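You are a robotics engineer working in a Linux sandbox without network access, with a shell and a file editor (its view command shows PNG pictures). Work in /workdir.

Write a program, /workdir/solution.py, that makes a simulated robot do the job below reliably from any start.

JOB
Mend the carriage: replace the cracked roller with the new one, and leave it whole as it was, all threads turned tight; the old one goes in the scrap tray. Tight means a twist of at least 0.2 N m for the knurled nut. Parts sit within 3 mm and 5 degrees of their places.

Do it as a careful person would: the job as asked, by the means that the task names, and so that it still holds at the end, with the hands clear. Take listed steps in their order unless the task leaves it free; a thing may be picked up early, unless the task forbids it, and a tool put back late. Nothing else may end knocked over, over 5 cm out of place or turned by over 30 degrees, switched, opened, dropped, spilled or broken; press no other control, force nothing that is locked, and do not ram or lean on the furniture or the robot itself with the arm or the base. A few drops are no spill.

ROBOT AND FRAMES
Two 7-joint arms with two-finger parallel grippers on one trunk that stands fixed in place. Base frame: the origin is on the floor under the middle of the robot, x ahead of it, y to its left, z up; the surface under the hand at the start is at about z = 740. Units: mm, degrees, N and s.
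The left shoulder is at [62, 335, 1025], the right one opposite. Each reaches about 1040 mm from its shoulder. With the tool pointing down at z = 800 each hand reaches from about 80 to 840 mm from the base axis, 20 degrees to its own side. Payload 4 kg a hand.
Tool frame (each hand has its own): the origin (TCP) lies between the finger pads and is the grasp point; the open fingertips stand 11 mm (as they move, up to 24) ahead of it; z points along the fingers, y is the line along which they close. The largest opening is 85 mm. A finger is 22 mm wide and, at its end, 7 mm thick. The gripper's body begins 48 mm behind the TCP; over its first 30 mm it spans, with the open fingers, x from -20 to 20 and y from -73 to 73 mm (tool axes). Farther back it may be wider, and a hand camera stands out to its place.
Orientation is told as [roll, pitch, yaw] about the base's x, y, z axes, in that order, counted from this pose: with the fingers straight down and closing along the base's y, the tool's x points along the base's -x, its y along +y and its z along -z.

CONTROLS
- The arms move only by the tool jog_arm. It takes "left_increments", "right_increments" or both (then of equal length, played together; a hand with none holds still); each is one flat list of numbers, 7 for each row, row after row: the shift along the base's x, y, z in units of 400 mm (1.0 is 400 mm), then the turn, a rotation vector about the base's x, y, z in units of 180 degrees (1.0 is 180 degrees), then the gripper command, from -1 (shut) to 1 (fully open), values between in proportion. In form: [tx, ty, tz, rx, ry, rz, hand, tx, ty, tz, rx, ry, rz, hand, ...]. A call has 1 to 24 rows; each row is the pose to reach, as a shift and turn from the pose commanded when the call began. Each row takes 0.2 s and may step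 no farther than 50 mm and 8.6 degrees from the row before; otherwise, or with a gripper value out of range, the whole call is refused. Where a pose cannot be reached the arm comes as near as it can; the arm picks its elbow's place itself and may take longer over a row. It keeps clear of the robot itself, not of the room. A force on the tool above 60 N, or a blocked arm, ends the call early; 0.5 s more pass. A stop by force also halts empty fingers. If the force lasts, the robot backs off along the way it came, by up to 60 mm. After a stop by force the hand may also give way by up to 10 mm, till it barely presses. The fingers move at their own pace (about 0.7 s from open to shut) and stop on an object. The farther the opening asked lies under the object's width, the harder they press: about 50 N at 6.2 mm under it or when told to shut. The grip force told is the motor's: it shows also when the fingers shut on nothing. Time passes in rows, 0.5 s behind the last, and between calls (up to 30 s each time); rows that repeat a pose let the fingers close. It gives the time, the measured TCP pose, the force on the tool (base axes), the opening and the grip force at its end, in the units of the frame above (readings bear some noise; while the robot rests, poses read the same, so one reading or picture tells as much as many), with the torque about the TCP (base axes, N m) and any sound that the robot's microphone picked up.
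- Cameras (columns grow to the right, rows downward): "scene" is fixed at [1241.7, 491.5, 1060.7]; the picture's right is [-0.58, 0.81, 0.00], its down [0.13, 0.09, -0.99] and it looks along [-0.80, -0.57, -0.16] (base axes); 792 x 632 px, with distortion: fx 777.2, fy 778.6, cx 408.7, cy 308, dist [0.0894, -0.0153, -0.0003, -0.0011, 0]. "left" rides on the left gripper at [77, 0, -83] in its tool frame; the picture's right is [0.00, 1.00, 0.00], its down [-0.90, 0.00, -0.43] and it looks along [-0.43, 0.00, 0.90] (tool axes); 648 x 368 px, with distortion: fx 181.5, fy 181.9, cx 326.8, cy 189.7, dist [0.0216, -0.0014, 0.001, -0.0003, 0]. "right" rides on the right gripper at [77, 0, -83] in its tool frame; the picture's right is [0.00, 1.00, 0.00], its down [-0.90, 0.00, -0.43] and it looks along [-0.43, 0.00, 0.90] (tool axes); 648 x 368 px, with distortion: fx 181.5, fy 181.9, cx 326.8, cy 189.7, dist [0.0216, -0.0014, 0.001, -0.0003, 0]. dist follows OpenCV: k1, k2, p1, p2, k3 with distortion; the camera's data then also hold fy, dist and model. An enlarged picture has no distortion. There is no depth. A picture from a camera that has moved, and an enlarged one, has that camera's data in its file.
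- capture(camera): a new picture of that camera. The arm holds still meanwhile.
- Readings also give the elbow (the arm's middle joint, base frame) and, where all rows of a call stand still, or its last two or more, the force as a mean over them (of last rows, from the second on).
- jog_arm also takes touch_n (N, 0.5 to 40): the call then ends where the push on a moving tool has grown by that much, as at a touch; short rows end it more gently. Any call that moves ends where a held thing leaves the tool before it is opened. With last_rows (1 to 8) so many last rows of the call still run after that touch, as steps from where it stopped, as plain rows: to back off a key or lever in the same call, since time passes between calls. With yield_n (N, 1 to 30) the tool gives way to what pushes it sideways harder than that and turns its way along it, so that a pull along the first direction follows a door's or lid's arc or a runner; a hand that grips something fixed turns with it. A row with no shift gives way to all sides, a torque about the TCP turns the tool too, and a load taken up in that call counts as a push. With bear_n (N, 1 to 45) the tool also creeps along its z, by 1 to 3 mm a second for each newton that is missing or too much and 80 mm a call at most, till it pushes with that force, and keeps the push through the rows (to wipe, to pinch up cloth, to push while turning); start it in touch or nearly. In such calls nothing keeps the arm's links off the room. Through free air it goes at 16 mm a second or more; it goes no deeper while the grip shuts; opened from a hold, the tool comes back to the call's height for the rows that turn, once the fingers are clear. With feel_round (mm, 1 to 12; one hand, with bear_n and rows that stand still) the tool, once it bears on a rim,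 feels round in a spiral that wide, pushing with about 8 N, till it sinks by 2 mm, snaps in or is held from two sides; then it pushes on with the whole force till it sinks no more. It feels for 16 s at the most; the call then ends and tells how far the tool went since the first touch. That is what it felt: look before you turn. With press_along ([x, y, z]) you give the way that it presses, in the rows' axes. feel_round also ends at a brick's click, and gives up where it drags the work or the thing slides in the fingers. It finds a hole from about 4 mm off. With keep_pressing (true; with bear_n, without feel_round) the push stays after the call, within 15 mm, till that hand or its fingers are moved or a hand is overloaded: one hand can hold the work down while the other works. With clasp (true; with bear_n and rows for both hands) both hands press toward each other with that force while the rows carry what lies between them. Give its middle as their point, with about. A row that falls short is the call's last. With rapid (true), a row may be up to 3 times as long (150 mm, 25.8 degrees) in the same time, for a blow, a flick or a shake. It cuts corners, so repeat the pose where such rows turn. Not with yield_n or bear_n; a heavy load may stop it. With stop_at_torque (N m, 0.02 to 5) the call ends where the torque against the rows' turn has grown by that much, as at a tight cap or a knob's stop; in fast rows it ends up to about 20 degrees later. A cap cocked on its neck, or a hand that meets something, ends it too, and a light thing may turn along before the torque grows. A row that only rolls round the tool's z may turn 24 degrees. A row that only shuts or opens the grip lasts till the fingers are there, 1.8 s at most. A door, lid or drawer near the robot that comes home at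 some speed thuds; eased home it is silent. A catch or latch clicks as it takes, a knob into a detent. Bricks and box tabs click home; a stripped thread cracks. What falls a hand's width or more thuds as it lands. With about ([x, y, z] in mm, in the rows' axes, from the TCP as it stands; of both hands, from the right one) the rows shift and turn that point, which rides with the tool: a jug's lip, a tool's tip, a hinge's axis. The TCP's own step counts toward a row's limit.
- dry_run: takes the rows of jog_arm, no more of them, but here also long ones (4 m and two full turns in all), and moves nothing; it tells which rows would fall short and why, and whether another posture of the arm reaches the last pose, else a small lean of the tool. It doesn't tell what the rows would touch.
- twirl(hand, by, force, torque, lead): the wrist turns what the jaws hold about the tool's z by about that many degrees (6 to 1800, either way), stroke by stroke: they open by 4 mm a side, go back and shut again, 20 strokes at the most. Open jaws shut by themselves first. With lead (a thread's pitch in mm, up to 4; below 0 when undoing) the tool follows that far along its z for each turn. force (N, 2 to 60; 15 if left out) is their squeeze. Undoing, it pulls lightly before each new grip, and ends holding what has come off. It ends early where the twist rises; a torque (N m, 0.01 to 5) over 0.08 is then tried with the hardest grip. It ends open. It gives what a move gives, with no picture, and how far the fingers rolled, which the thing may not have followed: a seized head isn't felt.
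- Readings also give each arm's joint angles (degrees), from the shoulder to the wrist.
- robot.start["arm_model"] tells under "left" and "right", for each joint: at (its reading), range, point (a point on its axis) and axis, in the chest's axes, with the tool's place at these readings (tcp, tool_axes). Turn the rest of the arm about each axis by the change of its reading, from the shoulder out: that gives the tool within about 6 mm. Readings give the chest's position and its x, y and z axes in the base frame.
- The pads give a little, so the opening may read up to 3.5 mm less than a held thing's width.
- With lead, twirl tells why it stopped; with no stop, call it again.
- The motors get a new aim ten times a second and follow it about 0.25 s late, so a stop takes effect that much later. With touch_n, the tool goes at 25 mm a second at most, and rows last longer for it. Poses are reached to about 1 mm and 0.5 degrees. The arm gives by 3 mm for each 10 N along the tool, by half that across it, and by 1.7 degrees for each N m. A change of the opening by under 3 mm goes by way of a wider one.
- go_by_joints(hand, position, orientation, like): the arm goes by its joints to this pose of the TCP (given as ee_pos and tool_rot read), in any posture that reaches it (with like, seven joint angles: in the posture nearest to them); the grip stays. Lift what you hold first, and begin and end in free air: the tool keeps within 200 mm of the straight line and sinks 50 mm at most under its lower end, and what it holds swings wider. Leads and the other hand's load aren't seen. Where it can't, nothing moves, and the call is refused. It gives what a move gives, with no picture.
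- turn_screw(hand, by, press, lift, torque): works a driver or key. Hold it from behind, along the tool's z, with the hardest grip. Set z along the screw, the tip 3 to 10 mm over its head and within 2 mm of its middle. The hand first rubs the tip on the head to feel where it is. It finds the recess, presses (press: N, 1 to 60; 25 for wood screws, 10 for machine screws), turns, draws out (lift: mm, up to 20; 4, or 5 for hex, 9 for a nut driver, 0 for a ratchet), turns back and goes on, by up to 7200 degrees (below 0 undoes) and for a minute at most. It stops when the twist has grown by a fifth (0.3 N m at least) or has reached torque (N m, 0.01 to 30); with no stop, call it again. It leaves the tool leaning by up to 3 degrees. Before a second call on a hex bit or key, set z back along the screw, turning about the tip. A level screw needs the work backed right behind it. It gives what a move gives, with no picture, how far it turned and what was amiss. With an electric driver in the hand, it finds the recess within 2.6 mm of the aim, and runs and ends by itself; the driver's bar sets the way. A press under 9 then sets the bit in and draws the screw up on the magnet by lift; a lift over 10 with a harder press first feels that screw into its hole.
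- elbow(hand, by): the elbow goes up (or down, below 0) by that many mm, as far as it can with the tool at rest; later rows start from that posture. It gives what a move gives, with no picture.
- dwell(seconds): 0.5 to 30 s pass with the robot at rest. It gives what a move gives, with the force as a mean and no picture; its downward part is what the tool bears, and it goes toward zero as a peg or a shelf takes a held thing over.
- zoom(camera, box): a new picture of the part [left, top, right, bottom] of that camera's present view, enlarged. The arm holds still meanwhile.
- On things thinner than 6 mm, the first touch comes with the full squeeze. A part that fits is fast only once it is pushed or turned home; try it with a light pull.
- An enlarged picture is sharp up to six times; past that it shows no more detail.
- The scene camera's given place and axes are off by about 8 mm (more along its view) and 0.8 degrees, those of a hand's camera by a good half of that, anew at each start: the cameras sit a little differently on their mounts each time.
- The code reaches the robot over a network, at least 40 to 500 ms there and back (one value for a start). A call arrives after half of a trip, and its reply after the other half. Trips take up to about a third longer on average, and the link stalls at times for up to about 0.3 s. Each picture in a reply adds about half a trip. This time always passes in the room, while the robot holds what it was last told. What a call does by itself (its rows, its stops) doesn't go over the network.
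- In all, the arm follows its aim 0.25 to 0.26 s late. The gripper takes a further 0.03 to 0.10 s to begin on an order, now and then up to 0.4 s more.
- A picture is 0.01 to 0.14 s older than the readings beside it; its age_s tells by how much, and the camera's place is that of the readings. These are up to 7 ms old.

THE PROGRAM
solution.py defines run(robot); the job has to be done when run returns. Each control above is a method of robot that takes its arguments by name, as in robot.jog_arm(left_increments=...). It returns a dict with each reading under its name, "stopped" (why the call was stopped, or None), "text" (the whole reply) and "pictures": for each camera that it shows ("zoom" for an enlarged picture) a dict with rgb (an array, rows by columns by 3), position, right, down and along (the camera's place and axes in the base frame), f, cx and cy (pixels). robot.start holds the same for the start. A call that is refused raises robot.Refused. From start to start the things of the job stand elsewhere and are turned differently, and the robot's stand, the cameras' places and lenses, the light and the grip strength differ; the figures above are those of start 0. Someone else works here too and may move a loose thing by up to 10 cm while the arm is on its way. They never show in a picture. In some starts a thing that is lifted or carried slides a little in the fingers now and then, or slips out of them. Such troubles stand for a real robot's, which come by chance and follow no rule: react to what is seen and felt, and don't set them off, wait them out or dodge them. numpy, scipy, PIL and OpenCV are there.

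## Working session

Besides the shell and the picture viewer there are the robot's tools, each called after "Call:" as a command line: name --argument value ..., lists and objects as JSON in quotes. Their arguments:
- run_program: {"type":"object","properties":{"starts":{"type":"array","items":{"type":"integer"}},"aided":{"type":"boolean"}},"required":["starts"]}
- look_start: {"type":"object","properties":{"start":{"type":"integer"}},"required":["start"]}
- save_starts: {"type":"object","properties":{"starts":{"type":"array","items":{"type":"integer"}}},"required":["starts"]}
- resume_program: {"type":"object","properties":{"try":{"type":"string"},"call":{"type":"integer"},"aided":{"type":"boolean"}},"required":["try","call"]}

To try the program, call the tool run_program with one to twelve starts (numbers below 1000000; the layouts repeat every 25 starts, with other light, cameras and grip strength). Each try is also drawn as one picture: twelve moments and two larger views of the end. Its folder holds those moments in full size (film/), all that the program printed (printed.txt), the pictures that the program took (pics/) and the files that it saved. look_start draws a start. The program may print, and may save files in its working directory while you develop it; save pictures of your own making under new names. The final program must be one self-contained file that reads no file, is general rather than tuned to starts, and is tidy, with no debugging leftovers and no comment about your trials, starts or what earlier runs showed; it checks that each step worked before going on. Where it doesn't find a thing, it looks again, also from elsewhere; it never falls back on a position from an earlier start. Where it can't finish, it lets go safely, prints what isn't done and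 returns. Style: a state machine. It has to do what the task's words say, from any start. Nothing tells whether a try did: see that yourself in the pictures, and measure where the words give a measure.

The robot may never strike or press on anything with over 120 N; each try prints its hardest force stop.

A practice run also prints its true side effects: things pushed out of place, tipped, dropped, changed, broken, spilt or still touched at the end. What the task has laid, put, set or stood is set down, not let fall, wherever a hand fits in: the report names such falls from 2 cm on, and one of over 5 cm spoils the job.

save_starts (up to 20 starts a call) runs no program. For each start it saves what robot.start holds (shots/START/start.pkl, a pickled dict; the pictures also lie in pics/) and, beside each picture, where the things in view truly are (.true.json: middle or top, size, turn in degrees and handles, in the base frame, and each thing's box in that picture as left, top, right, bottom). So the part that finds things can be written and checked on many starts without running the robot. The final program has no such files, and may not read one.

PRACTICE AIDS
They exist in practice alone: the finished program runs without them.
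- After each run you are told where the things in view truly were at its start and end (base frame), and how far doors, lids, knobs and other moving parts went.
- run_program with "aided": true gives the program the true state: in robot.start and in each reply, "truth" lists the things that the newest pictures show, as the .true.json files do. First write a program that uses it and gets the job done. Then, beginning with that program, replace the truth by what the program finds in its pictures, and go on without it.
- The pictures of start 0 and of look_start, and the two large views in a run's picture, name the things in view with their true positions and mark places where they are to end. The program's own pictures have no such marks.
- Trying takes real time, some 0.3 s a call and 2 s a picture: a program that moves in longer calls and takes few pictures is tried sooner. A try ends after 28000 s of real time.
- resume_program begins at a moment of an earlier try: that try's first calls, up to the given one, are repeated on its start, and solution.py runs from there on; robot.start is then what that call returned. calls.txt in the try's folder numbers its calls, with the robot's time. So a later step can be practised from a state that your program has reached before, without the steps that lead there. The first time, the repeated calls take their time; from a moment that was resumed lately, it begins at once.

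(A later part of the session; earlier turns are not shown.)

```bash
cd /workdir && cat src/10_parts.py src/30_table.py
```

```text
"""Mend the carriage: take it apart, swap the cracked roller and rebuild it.

The right hand does the work and its camera does the looking. Lengths are in
mm, angles in degrees. A pose is a 4 x 4 matrix; a part's own frame has its
origin in the middle of its underside, z up and x along its length.
"""
from collections import Counter
from contextlib import suppress
from copy import copy
from dataclasses import dataclass
from enum import Enum, auto
from functools import lru_cache
from itertools import combinations, product
from typing import NamedTuple

import cv2
import numpy as np
from scipy.optimize import least_squares
from scipy.spatial.transform import Rotation

TABLE_Z = 740.0
STUD_X = 27.0                  # studs and pins, from the carriage's middle
PIN_X, PIN_Y = 48.0, 27.0
STUD_TOP, PIN_TOP = 113.0, 63.0    # over the table
THREAD_PITCH = 1.25
THREAD_LENGTH = 8.0            # a nut's way from the thread's start to its seat
NUT_TORQUES = (0.26, 0.26, 0.23)   # N m, asked in turn; weak fingers slip a little above
WIDEST = 85.0                  # the fingers' opening
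UP = np.array([0.0, 0.0, 1.0])


class Setback(Exception):
    """A step did not work; it may be tried again."""


# ---------------------------------------------------------------- geometry

def turn(axis, degrees):
    """The rotation matrix about a unit axis."""
    return Rotation.from_rotvec(np.multiply(axis, degrees), degrees=True).as_matrix()


def rotation_vector(matrix):
    return Rotation.from_matrix(matrix).as_rotvec(degrees=True)


def make_pose(position, axes=np.eye(3)):
    pose = np.eye(4)
    pose[:3, :3], pose[:3, 3] = axes, position
    return pose


def shifted(pose, shift):
    return make_pose(pose[:3, 3] + shift, pose[:3, :3])


def at_height(pose, z):
    return shifted(pose, UP * (z - pose[2, 3]))


def transform(pose, points):
    return np.asarray(points, float) @ pose[:3, :3].T + pose[:3, 3]


def unit(vector):
    return vector / (np.linalg.norm(vector) + 1e-9)


def bearing(vector):
    return np.degrees(np.arctan2(vector[1], vector[0]))


def wrapped(angle, period=360.0):
    return (angle + period / 2) % period - period / 2


def lean(pose):
    """The angle between a part's axis and the vertical."""
    return np.degrees(np.arccos(np.clip(pose[2, 2], -1, 1)))


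def slant(tool):
    """The angle between the fingers and straight down."""
    return 180 - lean(tool)


def levelled(axes):
    """The nearest axes with z exactly up, level or down."""
    return turn(unit(np.cross(UP, axes[:, 2])), -wrapped(lean(axes), 90)) @ axes


def apart(pose, other):
    """The level distance between two poses."""
    return np.linalg.norm(pose[:2, 3] - other[:2, 3])


def circle(radius, z, x=0.0, y=0.0, flutes=0):
    angle = np.linspace(0, 2 * np.pi, 112, endpoint=False)
    radius = radius - 0.7 * np.abs(np.sin(flutes * angle / 2))
    return np.column_stack([x + radius * np.cos(angle), y + radius * np.sin(angle),
                            np.full(len(angle), float(z))])


def oblong(length, width, corner, z):
    points = circle(corner, z) @ turn(UP, 1)
    return points + np.sign(points) * [length / 2 - corner, width / 2 - corner, 0]


def along_loop(loop, spacing):
    """Evenly spaced points on a closed line, and its direction at each."""
    steps = np.roll(loop, -1, axis=0) - loop
    lengths = np.linalg.norm(steps, axis=1) + 1e-9
    ends = np.cumsum(lengths)
    at = np.arange(spacing / 2, ends[-1], spacing)
    index = np.searchsorted(ends, at)
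    directions = steps[index] / lengths[index, None]
    return loop[index] + directions * (at - (ends - lengths)[index])[:, None], directions


# ------------------------------------------------------------------- parts

def is_red(r, g, b):
    return (r > 1.6 * g + 5) & (g - b < 0.3 * (r - b))


def is_yellow(r, g, b):
    return (r > 1.6 * b + 10) & (g - b > 0.5 * (r - b)) & (g < 1.05 * r)


def is_brown(r, g, b):
    return (r > 1.25 * b + 5) & (np.abs(g - b - 0.4 * (r - b)) < 0.22 * (r - b)) & (b > 0.3 * r)


def is_blue(r, g, b):
    return (b > 1.5 * r + 5) & (b > 1.15 * g)


def is_grey(r, g, b):
    return np.minimum(np.minimum(r, g), b) > 0.7 * np.maximum(np.maximum(r, g), b)


@dataclass(frozen=True, eq=False)
class Kind:
    """What a sort of part looks like and how it is held."""
    name: str
    colour: object      # test on the red, green and blue of pixels
    body: np.ndarray    # points whose convex hull gives the silhouette
    rims: tuple         # sharp edges that show from above
    width: float        # between the fingers
    tip_z: float        # fingertips over the underside, when held
    seat_z: float       # underside over the table, when built in
    symmetry: float     # the turn after which it looks the same; 0 if round
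    under_rims: tuple = ()      # sharp edges that show from below
    reversible: bool = False    # the same either way up
    blocks: tuple = ()          # its shape as an obstacle, where the hull is too coarse

    @property
    def height(self):
        return self.body[:, 2].max()

    @property
    def radius(self):
        return np.linalg.norm(self.body[:, :2], axis=1).max()

    @property
    def middle(self):
        return UP * self.height / 2

    @property
    def is_long(self):
        return self.symmetry == 180

    @property
    def spin(self):
        """How far a fit has to search about the part's axis."""
        return min(self.symmetry / 2, 13)

    @property
    def lattice(self):
        """Points that fill the box round the part."""
        lines = map(np.linspace, self.body.min(0), self.body.max(0), (11, 7, 2))
        return np.array(list(product(*lines)))

    def footing(self, pose):
        """The point under the part's middle that is level with its lowest point."""
        return np.r_[transform(pose, self.middle)[:2], transform(pose, self.body)[:, 2].min()]

    def resting(self, axes, spot):
        """The pose with these axes whose footing is the spot."""
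        return make_pose(spot - self.footing(make_pose(0, axes)), axes)

    def spun(self, pose, angle):
        """The pose, turned about the vertical through the part's middle."""
        return self.resting(turn(UP, angle) @ pose[:3, :3], self.footing(pose))


def ring_kind(name, colour, radius, seat_z):
    return Kind(name, colour, np.vstack([circle(radius, 0.4), circle(radius, 14)]),
                (circle(radius - 0.15, 13.9), circle(5.2, 14), circle(4.4, 13.2)),
                width=2 * radius, tip_z=2.5, seat_z=seat_z, symmetry=0, reversible=True,
                under_rims=(circle(radius - 0.15, 0.1), circle(5.2, 0), circle(4.4, 0.8)))


CORNERS = [(PIN_X * i, PIN_Y * j) for i, j in product((-1, 1), repeat=2)]
CAP = Kind("thread cap", is_red,
           np.vstack([circle(7.2, 0), circle(8, 0.8),
                      *(circle(4 + 4 * np.cos(a), 12 + 4 * np.sin(a))
                        for a in np.linspace(0, np.pi / 2, 6))]),
           (), width=16, tip_z=2.5, seat_z=104, symmetry=0,
           under_rims=(circle(7.8, 0.6), circle(5, 0), circle(4.2, 0.8)))
NUT = Kind("knurled nut", is_yellow, np.vstack([circle(9, 0), circle(12.6, 4), circle(12.6, 16)]),
           (circle(13, 16, flutes=14), circle(4.9, 16)),
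           width=26, tip_z=3, seat_z=82, symmetry=360 / 14,
           under_rims=(circle(13, 4, flutes=14), circle(8.7, 0.1), circle(4.9, 0)))
CLAMP = Kind("belt clamp", is_blue, np.vstack([oblong(92, 22, 4, 0.4), oblong(92, 22, 4, 10)]),
             (oblong(92, 22, 4, 9.7),
              *(circle(r, z, x) for x in (-STUD_X, STUD_X) for r, z in ((5.6, 10), (4.8, 9.2)))),
             width=22, tip_z=2, seat_z=72, symmetry=180, reversible=True)
COVER = Kind("cover", is_grey,
             np.vstack([oblong(120, 70, 8, 0), oblong(120, 70, 8, 4), oblong(76, 26, 5, 16)]),
             (oblong(120, 70, 8, 4), oblong(76, 26, 5, 15.7),
              *(circle(4.8, 16, x) for x in (-STUD_X, STUD_X)),
              *(circle(4.8, 4, x, y) for x, y in CORNERS)),
             width=26, tip_z=6.5, seat_z=56, symmetry=180,
             blocks=(oblong(120, 70, 8, 4), oblong(76, 26, 5, 16)))
COLLAR = ring_kind("brass collar", is_yellow, 10, seat_z=42)
ROLLER = ring_kind("new roller", is_grey, 17, seat_z=28)
OLD_ROLLER = ring_kind("cracked roller", is_brown, 17, seat_z=28)
TRAY_FLOOR = 4.0
TRAY = Kind("scrap tray", is_yellow, np.vstack([oblong(110, 85, 10, 0), oblong(110, 85, 10, 30)]),
            (oblong(110, 85, 10, 30), oblong(104, 79, 7, 30)),
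            width=85, tip_z=0, seat_z=0, symmetry=180,
            blocks=(oblong(110, 85, 10, TRAY_FLOOR),
                    *(oblong(110, 4, 1, 30) + (0, y, 0) for y in (-41, 41)),
                    *(oblong(4, 85, 1, 30) + (x, 0, 0) for x in (-53, 53))))
FRAME_BLOCKS = (oblong(204, 34, 2, 22), oblong(124, 74, 8, ROLLER.seat_z),
                *(circle(r, z, x) for x in (-STUD_X, STUD_X)
                  for r, z in ((7, COVER.seat_z), (4, STUD_TOP))),
                *(circle(4, PIN_TOP, x, y) for x, y in CORNERS))


def tip_ahead(opening):
    """How far the fingertips stand ahead of the TCP; they swing on an arc."""
    return -32.6 + 57 * np.sqrt(1 - ((opening - 10) / 115) ** 2)


def hand_blocks(opening):
    """The gripper as convex blocks: the corners of each, in the tool's frame."""
    tip, half = tip_ahead(opening), opening / 2

    def block(x, outline):
        return np.array([(i, y, z) for i in x for y, z in outline], float)

    finger = block((-11, 11), [(half, tip), (half + 7, tip), (half + 14, tip - 8),
                               (half + 17, tip - 38), (half, tip - 38)])
    link = np.vstack([block((-19, 19), [(half + 1, tip - 38), (half + 16, tip - 38), (10, -60)]),
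                      block((-15, 15), [(half + 30, tip - 48), (half / 2 + 52, -60),
                                        (half / 2 + 52, -78)])])
    palm = np.vstack([block((-20, 20), [(-25, -48), (25, -48), (-38, -78), (38, -78)]),
                      block((-25, 25), [(-42, -85), (42, -85)])])
    return [finger, finger * [1, -1, 1], link, link * [1, -1, 1], palm]


# --------------------------------------------------------------- table map

@lru_cache
def hand_points(opening):
    """Points on the gripper, its camera and the wrist, in the tool's frame."""
    camera = np.array(list(product((45, 100), (-24, 24), (-62, -160))), float)
    connector = np.array(list(product((-60, -30), (-25, 25), (-85, -130))), float)
    edges = [np.linspace(a, b, 5) for block in hand_blocks(opening) + [camera, connector]
             for a, b in combinations(block, 2)]
    wrist = [circle(radius, z)[::7] for radius, z in ((40, -82), (48, -140), (48, -220))]
    return np.unique(np.round(np.vstack(edges + wrist) / 2) * 2, axis=0)


class TableMap:
    """Where the table is bare, and how high things stand on the rest of it."""

    CELL = 2.0
    ORIGIN = np.array([100.0, -600.0])
    SHAPE = (550, 500)

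    def __init__(self, z):
        self.z = z
        rows, columns = np.indices(self.SHAPE)
        flat = np.dstack([columns, rows]) * self.CELL + self.ORIGIN
        self.points = np.dstack([flat, np.full(self.SHAPE, z)])
        self.bare = np.zeros(self.SHAPE, bool)
        self.shunned = np.zeros(self.SHAPE, bool)     # may have been covered since the survey
        self.clutter = None                           # taken by things of no concern
        self.heights = np.zeros(self.SHAPE)
        self.room_by_level = {}

    def distances(self, point):
        return np.linalg.norm((self.points - point)[..., :2], axis=2)

    def cells(self, points):
        return (np.asarray(points)[..., :2] - self.ORIGIN) / self.CELL

    def depth(self, mask):
        """For each cell, how far it lies inside the mask."""
        return cv2.distanceTransform(mask.astype(np.uint8), cv2.DIST_L2, 5).clip(max=1e3) * self.CELL

    def footprint(self, points):
        hull = cv2.convexHull(np.round(self.cells(points)).astype(np.int32))
        return cv2.fillConvexPoly(np.zeros(self.SHAPE, np.uint8), hull, 1) > 0

    def survey(self, views, seeds):
        """Note where any view shows bare table; most of the seed points lie on it."""
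        self.bare = np.any([sample(view.bare_table(seeds), view.project(self.points)) > 0.5
                            for view in views], axis=0)
        self.shunned[:] = False

    def shun(self, pose, radius):
        self.shunned |= self.distances(pose[:3, 3]) < radius

    def shows_through(self, body):
        """Whether the table was seen where this body should cover it."""
        return self.bare[self.footprint(body)].mean() > 0.3

    def tops(self, blocks):
        """The height of these blocks over each cell."""
        return np.max([self.footprint(block) * np.float32(block[:, 2].max() - self.z)
                       for block in blocks], axis=0)

    def unexplained(self, blocks):
        """How deep each cell lies in a patch that is neither bare nor these blocks' shadow."""
        known = np.any([self.footprint(block) for block in blocks], axis=0)
        return self.depth(~self.bare & (self.depth(~known) > 18))

    def tidy_up(self, blocks, all_known):
        """Strike the known things from the survey. If that is all parts, the rest is clutter."""
        depth = self.unexplained(blocks)
        self.bare = depth == 0
        if self.clutter is None and all_known:
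            self.clutter = self.depth(depth <= 6) < 8

    def new_patches(self, blocks):
        """The middles of the largest patches that neither clutter nor these blocks account for."""
        if self.clutter is None:
            return []
        return [self.points[patch[:, 1], patch[:, 0]].mean(0)
                for patch in blobs((self.unexplained(blocks) > 5) & ~self.clutter)[:3]]

    def taken_places(self, blocks, margin):
        """Places on the table, and on top of these blocks, where something else may lie."""
        taken = (self.depth(self.bare) < margin) & (self.depth(~self.bare) < 80)
        if self.clutter is not None:
            taken &= ~self.clutter
        return (self.points + self.tops(blocks)[..., None] * UP)[::2, ::2][taken[::2, ::2]]

    def raise_heights(self, blocks):
        """Known things get their heights; unknown ones are taken to rise steeply to the wall."""
        depth, y = self.unexplained(blocks), self.points[..., 1]
        front = np.minimum.accumulate(np.where(depth == 0, y, np.inf)[::-1])[::-1]
        rise = 15 + 2 * np.where(np.isinf(front), depth, front - y)
        self.heights = np.maximum(np.where(depth > 6, np.minimum(rise, 270), 0), self.tops(blocks))
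        self.room_by_level = {}

    def free_room(self):
        """For each cell, the radius of the free table round it."""
        return self.depth((self.heights == 0) & ~self.shunned)

    def room(self, height):
        """For each cell, the distance to the nearest thing that is higher than this."""
        if height not in self.room_by_level:
            self.room_by_level[height] = self.depth(self.heights <= height + 0.5)
        return self.room_by_level[height]

    def clearance(self, points):
        """The least level distance from these points to anything as high as they are."""
        heights = np.clip(points[:, 2] - self.z, 0, 280)
        levels = np.where(heights < 130, heights // 2 * 2, heights // 10 * 10)
        columns, rows = np.clip(np.round(self.cells(points)).astype(int),
                                0, np.subtract(self.SHAPE[::-1], 1)).T
        return min(self.room(level)[rows[levels == level], columns[levels == level]].min()
                   for level in np.unique(levels))



    def detour(self, start, goal, radius):
        """The point by way of which a load of this radius passes over least, on a short way."""
        hazard = np.clip((radius + 20 - self.room(0)) / 4, 0, 6).astype(np.float32)
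        hazard += (self.room(35) < radius + 20) * np.float32(6)
        spots = self.points[::8, ::8][self.room(35)[::8, ::8] > 40]
        spots = np.vstack([(start + goal) / 2, spots])
        cost = np.r_[0, np.full(len(spots) - 1, 30.0)]
        for end in (start, goal):
            ways = self.cells(np.linspace(end, spots, 30, axis=1))
            cost += np.linalg.norm((spots - end)[:, :2], axis=1) * (1 + sample(hazard, ways).mean(1))
        return spots[cost.argmin()] if cost.argmin() else None
```

```bash
cd /workdir && cat src/20_vision.py src/40_hand.py
```

```text
# ------------------------------------------------------------------ vision

def camera_pose(picture):
    axes = np.column_stack([picture["right"], picture["down"], picture["along"]])
    return make_pose(picture["position"], Rotation.from_matrix(axes).as_matrix())


def sample(image, pixels):
    """Read an image at a table of pixel positions; zero outside it."""
    return cv2.remap(image, pixels.astype(np.float32), None, cv2.INTER_LINEAR)


def disc(radius):
    return cv2.getStructuringElement(cv2.MORPH_ELLIPSE, (2 * int(radius) + 1,) * 2)


def blobs(mask):
    """The pixel positions of each connected patch, largest first."""
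    count, labels, stats, _ = cv2.connectedComponentsWithStats(mask.astype(np.uint8))
    order = sorted(range(1, count), key=lambda i: -stats[i, cv2.CC_STAT_AREA])
    return [np.argwhere(labels == i)[:, ::-1] for i in order[:60]]


class View:
    """A picture without distortion, and where it was taken from."""

    def __init__(self, picture, mount, correction):
        self.stated = camera_pose(picture)
        self.tool = self.stated @ np.linalg.inv(mount)
        self.pose = self.stated @ correction
        self.f, self.centre = picture["f"], np.array([picture["cx"], picture["cy"]])
        self.rgb = np.ascontiguousarray(picture["rgb"], np.uint8)
        self.clear = np.zeros(self.rgb.shape[:2], np.float32)
        self.clear[3:-3, 3:-3] = 1

    def project(self, points):
        local = (np.asarray(points) - self.pose[:3, 3]) @ self.pose[:3, :3]
        return self.f * local[..., :2] / np.maximum(local[..., 2:], 1) + self.centre

    def on_level(self, pixels, z):
        """Where the rays through these pixels meet the level z."""
        flat = (np.asarray(pixels, float) - self.centre) / self.f
        rays = flat @ self.pose[:3, :2].T + self.pose[:3, 2]
        return self.pose[:3, 3] + rays * (z - self.pose[2, 3]) / np.minimum(rays[..., 2:], -1e-3)

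    def scale(self, point):
        """Pixels for each mm at this point."""
        return self.f / max((point - self.pose[:3, 3]) @ self.pose[:3, 2], 1)

    def silhouette(self, points):
        hull = cv2.convexHull(np.clip(self.project(points), -2e4, 2e4).astype(np.float32))
        mask = np.zeros(self.clear.shape, np.uint8)
        return cv2.fillConvexPoly(mask, np.round(hull).astype(np.int32), 1)

    def without(self, bodies, margin=1.0):
        """This view, disregarding what lies behind these convex bodies or close by them."""
        view = copy(self)
        view.clear = self.clear.copy()
        for body in bodies:
            border = disc(1 + min(margin * self.scale(body.mean(0)), 40))
            view.clear[cv2.dilate(self.silhouette(body), border) > 0] = 0
        return view

    def shows(self, points):
        return sample(self.clear, self.project(points)[None])[0] > 0.99

    def coloured(self, colour):
        smooth = cv2.GaussianBlur(self.rgb.astype(np.float32), (0, 0), 0.8)
        return colour(*smooth.transpose(2, 0, 1)) & (self.clear > 0)

    def edges(self, blur):
        """The colour gradient's tensor (xx, xy, yy) and the clear mask, as one image."""
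        smooth = cv2.GaussianBlur(self.rgb.astype(np.float32) / 255, (0, 0), blur)
        lab = cv2.cvtColor(smooth, cv2.COLOR_RGB2Lab)
        across, down = (cv2.Sobel(lab, cv2.CV_32F, *way) * blur / 3.2 for way in ((1, 0), (0, 1)))
        return np.dstack([(across * across).sum(2), (across * down).sum(2),
                          (down * down).sum(2), self.clear]).astype(np.float32)

    def bare_table(self, seeds):
        """The smooth, table-coloured area that hangs together with the seed points."""
        pixels = np.round(self.project(seeds)[self.shows(seeds)]).astype(int)
        if len(pixels) < 5:
            return np.zeros_like(self.clear)
        at_seeds = pixels[:, 1], pixels[:, 0]
        logs = np.log(cv2.GaussianBlur(self.rgb.astype(np.float32), (0, 0), 1.2) + 10)
        slope = np.sqrt(sum((cv2.Sobel(logs, cv2.CV_32F, *way) ** 2).mean(2)
                            for way in ((1, 0), (0, 1)))) / 8
        change = cv2.GaussianBlur(logs, (0, 0), 1) - np.median(logs[at_seeds], axis=0)
        light = change.mean(2)
        hue = np.linalg.norm(change - light[..., None], axis=2)
        smooth = slope < max(0.014, 3 * np.median(slope[at_seeds]))
        alike = smooth & (hue < 0.04) & (light > -0.45) & (light < 0.3) & (self.clear > 0)
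        count, labels = cv2.connectedComponents(cv2.erode(alike.astype(np.uint8), disc(1)), None, 4)
        seeded = np.bincount(labels[at_seeds], minlength=count) > 0.05 * len(pixels)
        return cv2.dilate((seeded[labels] & (labels > 0)).astype(np.float32), disc(1))


def colour_share(views, kind, pose):
    """How much of what shows of a part at this pose has the part's colour."""
    shares = []
    for view in views:
        area = (view.silhouette(transform(pose, kind.body)) > 0) & (view.clear > 0)
        if area.any():
            shares.append(view.coloured(kind.colour)[area].mean())
    return np.mean(shares or 0)


class Fit(NamedTuple):
    pose: np.ndarray
    match: float        # the share of the outline that lies on an edge
    evidence: float     # grows with each point that does, falls with each that doesn't


def outline(kind, pose, view):
    """Points and directions, in the part's frame, of the edges that a view shows."""
    spacing = np.sqrt(kind.radius) / 4
    pixels = view.project(transform(pose, kind.body)).astype(np.float32)
    hull = kind.body[cv2.convexHull(pixels, returnPoints=False).ravel()]
    points, directions = along_loop(hull, spacing)
    eye = transform(np.linalg.inv(pose), view.pose[:3, 3]) - kind.middle
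    rims = kind.rims if eye[2] > 0 else kind.under_rims
    if not rims or abs(eye[2]) < kind.height / 2 + 15:
        return points, directions
    beyond = (rims[0][0, 2] - points[:, 2]) * np.sign(eye[2]) > 1
    lines = [(points[beyond], directions[beyond])] + [along_loop(rim, spacing) for rim in rims]
    return tuple(np.vstack(column) for column in zip(*lines))


def edge_strength(view, edges, points, directions, axes, positions):
    """For many poses, the colour step across each outline point, and if it shows."""
    places = points @ axes.transpose(0, 2, 1) + positions[:, None]
    pixels = view.project(places)
    way = view.project(places + 0.1 * directions @ axes.transpose(0, 2, 1)) - pixels
    u, v = np.moveaxis(way / (np.linalg.norm(way, axis=-1, keepdims=True) + 1e-9), -1, 0)
    xx, xy, yy, shows = np.moveaxis(sample(edges, pixels), -1, 0)
    across = np.maximum(xx * v * v - 2 * xy * u * v + yy * u * u, 0)
    along = np.maximum(xx + yy - across, 0)
    return np.maximum(np.sqrt(across) - np.sqrt(along), 0) * shows, shows


def fit_pose(views, kind, guess, span, frame=np.eye(3), blurs=(1.0, 0.5, 0.2)):
    """Lay a part's outline on the pictures' edges.

    span bounds the search round the guess: shifts along the frame's three axes,
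    tilts about its x and y, and the spin about the part's own axis.
    """
    random = np.random.default_rng(0)
    span = np.array(span, float)
    middle = transform(guess, kind.middle)
    grain = np.array([1, 1, 1, *np.degrees([1.5, 1.5, 1]) / kind.radius])

    def poses(trials):
        tilt = Rotation.from_rotvec(trials[:, 3:5] @ frame.T[:2], degrees=True).as_matrix()
        axes = tilt @ guess[:3, :3] @ turn(UP, trials[:, 5:])
        return axes, middle + trials[:, :3] @ frame.T - axes @ kind.middle

    def strengths(scenes, trials):
        return np.concatenate([edge_strength(*scene, *poses(trials)) for scene in scenes], axis=2)

    pose = guess
    trials = np.vstack([np.zeros(6), random.uniform(-span, span, (3000, 6))])
    trials[::2, 3:5] = 0
    for blur in blurs:
        scenes = [(view, view.edges(max(blur * view.scale(middle), 0.9)), *outline(kind, pose, view))
                  for view in views]
        for spread in (1.0, 0.5, 0.3, 0.15):
            best = trials[np.argsort(-np.sqrt(strengths(scenes, trials)[0]).sum(1))[:25]]
            first, second, third = best[random.integers(len(best), size=(3, 300))]
            bred = first + (second - third) * random.uniform(0, 1, (300, 1))
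            noise = random.normal(size=bred.shape) * np.minimum(grain * blur * spread, span)
            trials = np.vstack([best, np.clip(bred + noise, -span, span)])
        axes, positions = poses(best[:1])
        pose = make_pose(positions[0], axes[0])
    strength, shows = strengths(scenes, best[:1])
    hits = (strength > 2).sum()
    return Fit(pose, hits / max(shows.sum(), 0.4 * shows.size), hits - 0.6 * shows.sum())


def fit_any_way_up(views, kind, guess):
    """Fit a part near the guess that may stand, lie on its side or be upside down."""
    def fit(middle, axes, reach, tilt, blurs):
        span = (reach, reach, reach, tilt, tilt, kind.spin)
        return fit_pose(views, kind, make_pose(middle - axes @ kind.middle, axes), span, axes, blurs)

    attitudes = [guess[:3, :3]]
    if not kind.is_long:
        attitudes += [turn((1, 0, 0), 180)] * (not kind.reversible)
        attitudes += [turn(UP, heading) @ turn((1, 0, 0), 90)
                      for heading in range(0, 180 if kind.reversible else 360, 30)]
    rough = [fit(transform(guess, kind.middle), axes, 10, 16, (1.4, 0.6))
             for axes in attitudes]
    rough.sort(key=lambda found: -found.evidence)
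    return max((fit(transform(found.pose, kind.middle), found.pose[:3, :3], 2, 12, (0.5, 0.2))
                for found in rough[:4]), key=lambda found: found.evidence)


def settled_on(z, views, kind, pose):
    """The fitted pose, moved along the line of sight to rest at z; None if it is far from that."""
    footing = kind.footing(pose)
    if abs(footing[2] - z) > 7 or abs(wrapped(lean(pose), 90)) > (4 if kind is COVER else 9):
        return None
    sight = np.mean([view.pose[:3, 3] for view in views], axis=0) - footing
    return kind.resting(levelled(pose[:3, :3]), footing + sight * (z - footing[2]) / sight[2])


def likely_poses(views, kind, places, weights, count=5):
    """Where, among these weighted places, the views best show the part."""
    yaws = np.arange(0, 180, 7.5) if kind.is_long else [0]
    scores = np.zeros((len(yaws), len(places)))
    face = kind.body[::len(kind.body) // 16] * [0.7, 0.7, 0] + 0.8 * kind.height * UP
    for view in views:
        edges = view.edges(1.2)
        tinted = view.coloured(kind.colour).astype(np.float32)
        for score, yaw in zip(scores, yaws):
            axes = turn(UP, yaw)
            tint = sample(tinted, view.project(places[:, None] + face @ axes.T)).mean(1)
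            hopeful = np.flatnonzero(tint > 0.3)[:30000]
            if not len(hopeful):
                continue
            loops = kind.rims or (circle(kind.radius, kind.height / 2),)
            for loop in loops:
                lines = along_loop(loop, np.ptp(loop[:, 0]) / 4)
                strength, _ = edge_strength(view, edges, *lines, axes[None], places[hopeful])
                evidence = np.log1p(np.minimum(strength, 8)).mean(1)
                score[hopeful] += tint[hopeful] * evidence / len(loops)
    scores *= weights
    found = []
    while len(found) < count and scores.max(initial=0) > 0:
        yaw, place = np.unravel_index(scores.argmax(), scores.shape)
        found.append(make_pose(places[place], turn(UP, yaws[yaw])))
        scores[:, np.linalg.norm(places - places[place], axis=1) < max(kind.radius, 14)] = 0
    return found


def find_carriage(views):
    """The carriage's rough pose: two red caps on a blue clamp, alike in all views."""
    def support(colour, points):
        return sum(sample(cv2.dilate(view.coloured(colour).astype(np.float32), disc(5)),
                          view.project(points)[None])[0] for view in views)

    pairs = []
    for view in views:
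        spots = [view.on_level(patch.mean(0), TABLE_Z + CAP.seat_z + CAP.height / 2)
                 for patch in blobs(view.coloured(is_red)) if len(patch) > 15]
        pairs += [(a, b) for a, b in combinations(spots, 2)
                  if abs(np.linalg.norm(a - b) - 2 * STUD_X) < 8]
    if not pairs:
        return None
    first, second = np.array(pairs).transpose(1, 0, 2)
    middles = (first + second) / 2 * [1, 1, 0] + TABLE_Z * UP
    votes = np.array([support(is_red, first), support(is_red, second),
                      support(is_blue, middles + NUT.seat_z * UP)])
    best = np.argmax(votes.sum(0) + votes.min(0))
    if votes[:, best].min() < 1.5:
        return None
    return make_pose(middles[best], turn(UP, wrapped(bearing(first[best] - second[best]), 180)))


def cap_pixel(view, place):
    """Where the middle of the cap expected near this place shows, or None."""
    scale, expected = view.scale(place), view.project(place)
    red = cv2.morphologyEx(view.coloured(is_red).astype(np.uint8), cv2.MORPH_OPEN, disc(3 * scale))
    spots = [patch.mean(0) for patch in blobs(red) if len(patch) > 130 * scale ** 2]
    spot = min(spots, key=lambda pixel: np.linalg.norm(pixel - expected), default=None)
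    if spot is None or np.linalg.norm(spot - expected) > 25 * scale:
        return None
    guess = make_pose(view.on_level(spot, place[2]) - CAP.middle)
    pose, match, _ = fit_pose([view], CAP, guess, (3, 3, 12, 0, 0, 0), view.pose[:3, :3])
    return view.project(transform(pose, CAP.middle)) if match > 0.7 else None


def solve_calibration(sightings, caps):
    """Solve for the camera's mounting error and the places of the two caps.

    sightings holds (view, which cap, pixel). The caps' height is the least
    certain figure, so the nominal one is kept if the pictures agree with it.
    """
    def unpack(x):
        return make_pose(x[:3], turn(x[3:6], 1)), caps + np.c_[x[6:10].reshape(2, 2), [x[10]] * 2]

    def misfits(x, height_weight):
        correction, places = unpack(x)
        errors = [x[:3] / 50, x[3:6] / 5, [x[10] * height_weight]]
        for view, cap, pixel in sightings:
            view.pose = view.stated @ correction
            errors.append((view.project(places[cap]) - pixel) / view.scale(places[cap]))
        return np.concatenate(errors)

    fit = least_squares(misfits, np.zeros(11), args=(0,), loss="soft_l1", f_scale=0.2)
    if abs(fit.x[10]) < 4:
        fit = least_squares(misfits, fit.x, args=(2,), loss="soft_l1", f_scale=0.2)
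    if np.percentile(np.abs(fit.fun[7:]), 80) > 0.4:
        raise Setback("the views of the caps do not agree")
    return unpack(fit.x)


# -------------------------------------------------------------------- hand

def tool_axes(yaw, tilt=0.0):
    """Fingers down, turned by yaw; a tilt points them toward the camera's side."""
    return turn(UP, yaw) @ turn((0, 1, 0), tilt) @ np.diag([-1.0, 1.0, -1.0])


def tool_yaw(pose):
    """The tool's yaw, counted within the wrist's range."""
    return wrapped(bearing(pose[:3, 1]) + 60) - 150


def pose_figures(pose):
    """The tool's position, its tilt as a rotation vector, and its yaw."""
    yaw = tool_yaw(pose)
    return np.r_[pose[:3, 3], rotation_vector(pose[:3, :3] @ tool_axes(yaw).T), yaw]


def partway(start, goal, share):
    """A pose between two others, the wrist turning the way that its range allows."""
    figures = (1 - share) * pose_figures(start) + share * pose_figures(goal)
    return make_pose(figures[:3], turn(figures[3:6], 1) @ tool_axes(figures[6]))


def poses_between(start, goal, step):
    """A straight way in rows; a fast one slows down at its end."""
    change = pose_figures(goal) - pose_figures(start)
    shift, tilt, swing = map(np.linalg.norm, np.split(change, [3, 6]))
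    shares = np.linspace(0, 1, int(np.ceil(max(shift / step, (tilt + swing) / 8, 1))) + 1)[1:]
    if shift * shares[0] > 8:
        shares = np.r_[shares[:-1], 1 - shares[0] * np.array([0.4, 0.1, 0])]
    return [partway(start, goal, share) for share in shares]


class Hand:
    """One arm with its gripper and camera, driven by absolute poses."""

    def __init__(self, robot, side):
        self.robot, self.side, self.reply = robot, side, robot.start
        self.aim = self.pose
        self.asked_opening = min(self.opening, WIDEST)
        self.heard = ""
        self.lens = robot.start["pictures"][side]
        self.mount = np.linalg.inv(self.pose) @ camera_pose(self.lens)
        self.correction = np.eye(4)
        model = robot.start["arm_model"][side]
        shoulder, elbow, wrist = np.array(model["point"])[1::2]
        self.shoulder = shoulder + robot.start["chest position"]
        self.links = np.linalg.norm([elbow - shoulder, wrist - elbow], axis=1)
        self.wrist = -UP * np.linalg.norm(wrist - model["tcp"])

    def reading(self, name):
        return np.array(self.reply[f"{self.side}_{name}"])

    @property
    def pose(self):
        axes = Rotation.from_euler("xyz", self.reading("tool_rot"), degrees=True).as_matrix()
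        return make_pose(self.reading("ee_pos"), axes @ tool_axes(0))

    @property
    def opening(self):
        return float(self.reading("gripper_width"))

    @property
    def is_twisted(self):
        """Whether the last joint stands a turn away from where tool_yaw supposes it."""
        return abs(self.reading("joint angles")[6] - tool_yaw(self.pose) - 140) > 170

    def holds(self, width):
        return abs(self.opening - width) < 3.5 and self.reading("grasp_force") > 5

    def joints(self, pose, swing=0.0):
        """The elbow and the wrist at this pose, the elbow swung outward from the top."""
        wrist = transform(pose, self.wrist)
        span, along = np.linalg.norm(wrist - self.shoulder), unit(wrist - self.shoulder)
        upper, fore = self.links
        run = min((span ** 2 + upper ** 2 - fore ** 2) / (2 * span), upper)
        across = turn(along, swing) @ unit(UP - along * along[2])
        return self.shoulder + along * run + across * np.sqrt(upper ** 2 - run ** 2), wrist

    def slack(self, pose):
        """How much farther the arm could stretch, or its wrist bend, at this pose."""
        elbow, wrist = self.joints(pose)
        bend = np.degrees(np.arccos(unit(wrist - elbow) @ pose[:3, 2]))
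        return min(self.links.sum() - np.linalg.norm(wrist - self.shoulder), 2 * (117 - bend))

    def arm_points(self, pose):
        """Points on the underside of the arm, as far as it is over the table."""
        elbow, wrist = self.joints(pose, swing=45)
        line = np.vstack([np.linspace(self.shoulder, elbow, 12), np.linspace(elbow, wrist, 8)])
        line = line[line[:, 0] > self.shoulder[0] + 200]
        return (line[:, None] + [(0, -45, -35), (0, 0, -55), (0, 45, -35)]).reshape(-1, 3)

    def leaned_into_reach(self, pose):
        """The pose, with the wrist leaned toward the shoulder as far as reach needs."""
        axis = unit(np.cross(pose[:3, 3] - self.shoulder, UP))
        for angle in range(0, 60, 2):
            leaned = make_pose(pose[:3, 3], turn(axis, angle) @ pose[:3, :3])
            if self.slack(leaned) > 12:
                break
        return leaned

    def steps_to(self, poses):
        return [(pose[:3, 3] - self.aim[:3, 3], rotation_vector(pose[:3, :3] @ self.aim[:3, :3].T))
                for pose in poses]

    def increments(self, steps):
        grip = np.clip(2 * self.asked_opening / WIDEST - 1, -1, 1)
        rows = [[*shift / 400, *rotation / 180, grip] for shift, rotation in steps]
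        return {f"{self.side}_increments": np.ravel(rows).tolist()}

    def can_reach(self, *poses):
        way = [row for start, goal in zip((self.aim, *poses), poses)
               for row in poses_between(start, goal, 40)[::-6][::-1]]
        return "fall short" not in self.robot.dry_run(**self.increments(self.steps_to(way)))["text"]

    def jog(self, steps, **guard):
        """Run one call. True if its touch or torque guard ended it."""
        self.reply = self.robot.jog_arm(**self.increments(steps), **guard)
        self.heard += str(self.reply.get("heard", ""))
        shift, rotation = steps[-1]
        stopped = self.reply["stopped"] or ""
        if "on the row's line" in stopped:
            done = (self.pose[:3, 3] - self.aim[:3, 3]) @ shift / max(shift @ shift, 1e-9)
            shift, rotation = done * shift, done * rotation
        self.aim = make_pose(self.aim[:3, 3] + shift, turn(rotation, 1) @ self.aim[:3, :3])
        short = "out of reach" in self.reply["text"]
        missed_by = np.linalg.norm(self.aim[:3, 3] - self.pose[:3, 3])
        if short or (stopped and "on the row's line" not in stopped):
            self.aim = self.pose
        if stopped and "asked" not in stopped:
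            raise Setback(stopped)
        if short and not stopped and missed_by > 5:
            raise Setback("a pose was out of reach")
        return bool(stopped)

    def rows_clear_of_wall(self, rows):
        """How many rows may run before the elbow swings out beyond the shoulder."""
        room = self.reading("elbow")[1] - self.shoulder[1] + 35
        for count, row in enumerate(rows):
            outward = transform(self.aim, self.wrist)[1] - transform(row, self.wrist)[1]
            sway = 0.6 * outward + 0.9 * max(tool_yaw(row) - tool_yaw(self.aim), 0)
            if self.side == "right" and sway > max(room, 3):
                return count
        return len(rows)

    def move(self, *goals, step=40.0, rest=0, opening=None, **guard):
        """Go straight from goal to goal, then rest some rows. True if a guard ended it."""
        if opening is not None:
            self.asked_opening = opening
        legs = [leg for leg in zip((self.aim, *goals), goals) if not np.allclose(*leg)]
        rows = [row for leg in legs for row in poses_between(*leg, step)] or [goals[-1]]
        rows += [goals[-1]] * rest
        while rows:
            count = len(np.array_split(rows, -(-len(rows) // 22))[0])
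            if self.rows_clear_of_wall(rows[:count]) < count:
                self.reply = self.robot.elbow(hand=self.side, by=200)
                count = max(self.rows_clear_of_wall(rows[:count]), 4)
            if self.jog(self.steps_to(rows[:count]), **guard):
                return True
            rows = rows[count:]
        return False

    def settle(self, goal, within=0.6):
        """Come to rest in free air, exactly over the goal. True if something is in the way."""
        if self.move(goal, step=5, rest=2, touch_n=10):
            return True
        for _ in range(4):
            if apart(self.pose, goal) < within:
                break
            error, twist = self.steps_to([self.pose])[0]
            self.aim = make_pose(self.aim[:3, 3] + 0.3 * error, turn(twist, 0.3) @ self.aim[:3, :3])
            self.move(goal, rest=1)
        return False

    def roll(self, angle, rise=0.0, step=13.0, **guard):
        """Turn about the tool's axis, anticlockwise seen from above, while rising."""
        back = -self.aim[:3, 2]
        shares = np.linspace(0, 1, int(abs(angle) // step) + 2)[1:]
        return self.jog([(back * rise * share, back * angle * share) for share in shares], **guard)

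    def set_fingers(self, opening):
        self.move(self.aim, opening=opening)

    def feel(self, on_rim):
        """Press lightly downward, feeling round for a hole or giving way sideways."""
        way = {"feel_round": 4} if on_rim else {"yield_n": 2}
        self.reply = self.robot.jog_arm(**self.increments(self.steps_to([self.aim] * 6)),
                                        bear_n=8, press_along=[0, 0, -1], **way)
        self.aim = self.pose

    def stroke(self, way):
        """Touch what lies just under the fingertips and slide it this way."""
        self.move(shifted(self.aim, -UP * 12), step=2, touch_n=3)
        self.move(shifted(self.aim, way), step=2.5, bear_n=6, press_along=[0, 0, -1])
        self.aim = self.pose

    def tighten(self, torque):
        """Turn a nut slowly till it resists with this torque, and a little on. True if it did."""
        reached = self.roll(-50, step=2.5, stop_at_torque=torque)
        self.roll(-8, step=2.5)
        return reached

    def go_by_joints(self, position, yaw, **posture):
        self.reply = self.robot.go_by_joints(hand=self.side, position=list(map(float, position)),
                                             orientation=[0, 0, yaw], **posture)
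        self.aim = self.pose

    def finder(self, pose):
        """The camera's geometry with the tool at this pose."""
        view = View(self.lens, self.mount, self.correction)
        view.pose = pose @ self.mount @ self.correction
        return view

    def would_see(self, points, pose):
        """Whether these points would show from this pose, past the open fingers."""
        view = self.finder(pose).without([transform(pose, block) for block in hand_blocks(WIDEST)])
        return view.shows(points).mean() > 0.8

    def look(self, points=None, margin=12.0):
        """A view enlarged on these points, or the whole view, without the fingers."""
        size = np.array(self.lens["rgb"].shape[1::-1])
        low, high = np.zeros(2), size
        if points is not None:
            finder = self.finder(self.pose)
            pixels = finder.project(points)
            border = margin * finder.scale(np.mean(points, axis=0))
            low = np.clip(pixels.min(0) - border, 0, size - 40)
            high = np.clip(pixels.max(0) + border, low + 40, size)
        reply = self.robot.zoom(camera=self.side, box=[int(edge) for edge in (*low, *high)])
        view = View(reply["pictures"]["zoom"], self.mount, self.correction)
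        fingers = [transform(view.tool, block) for block in hand_blocks(self.opening)]
        return view.without(fingers, margin=0.6)
```

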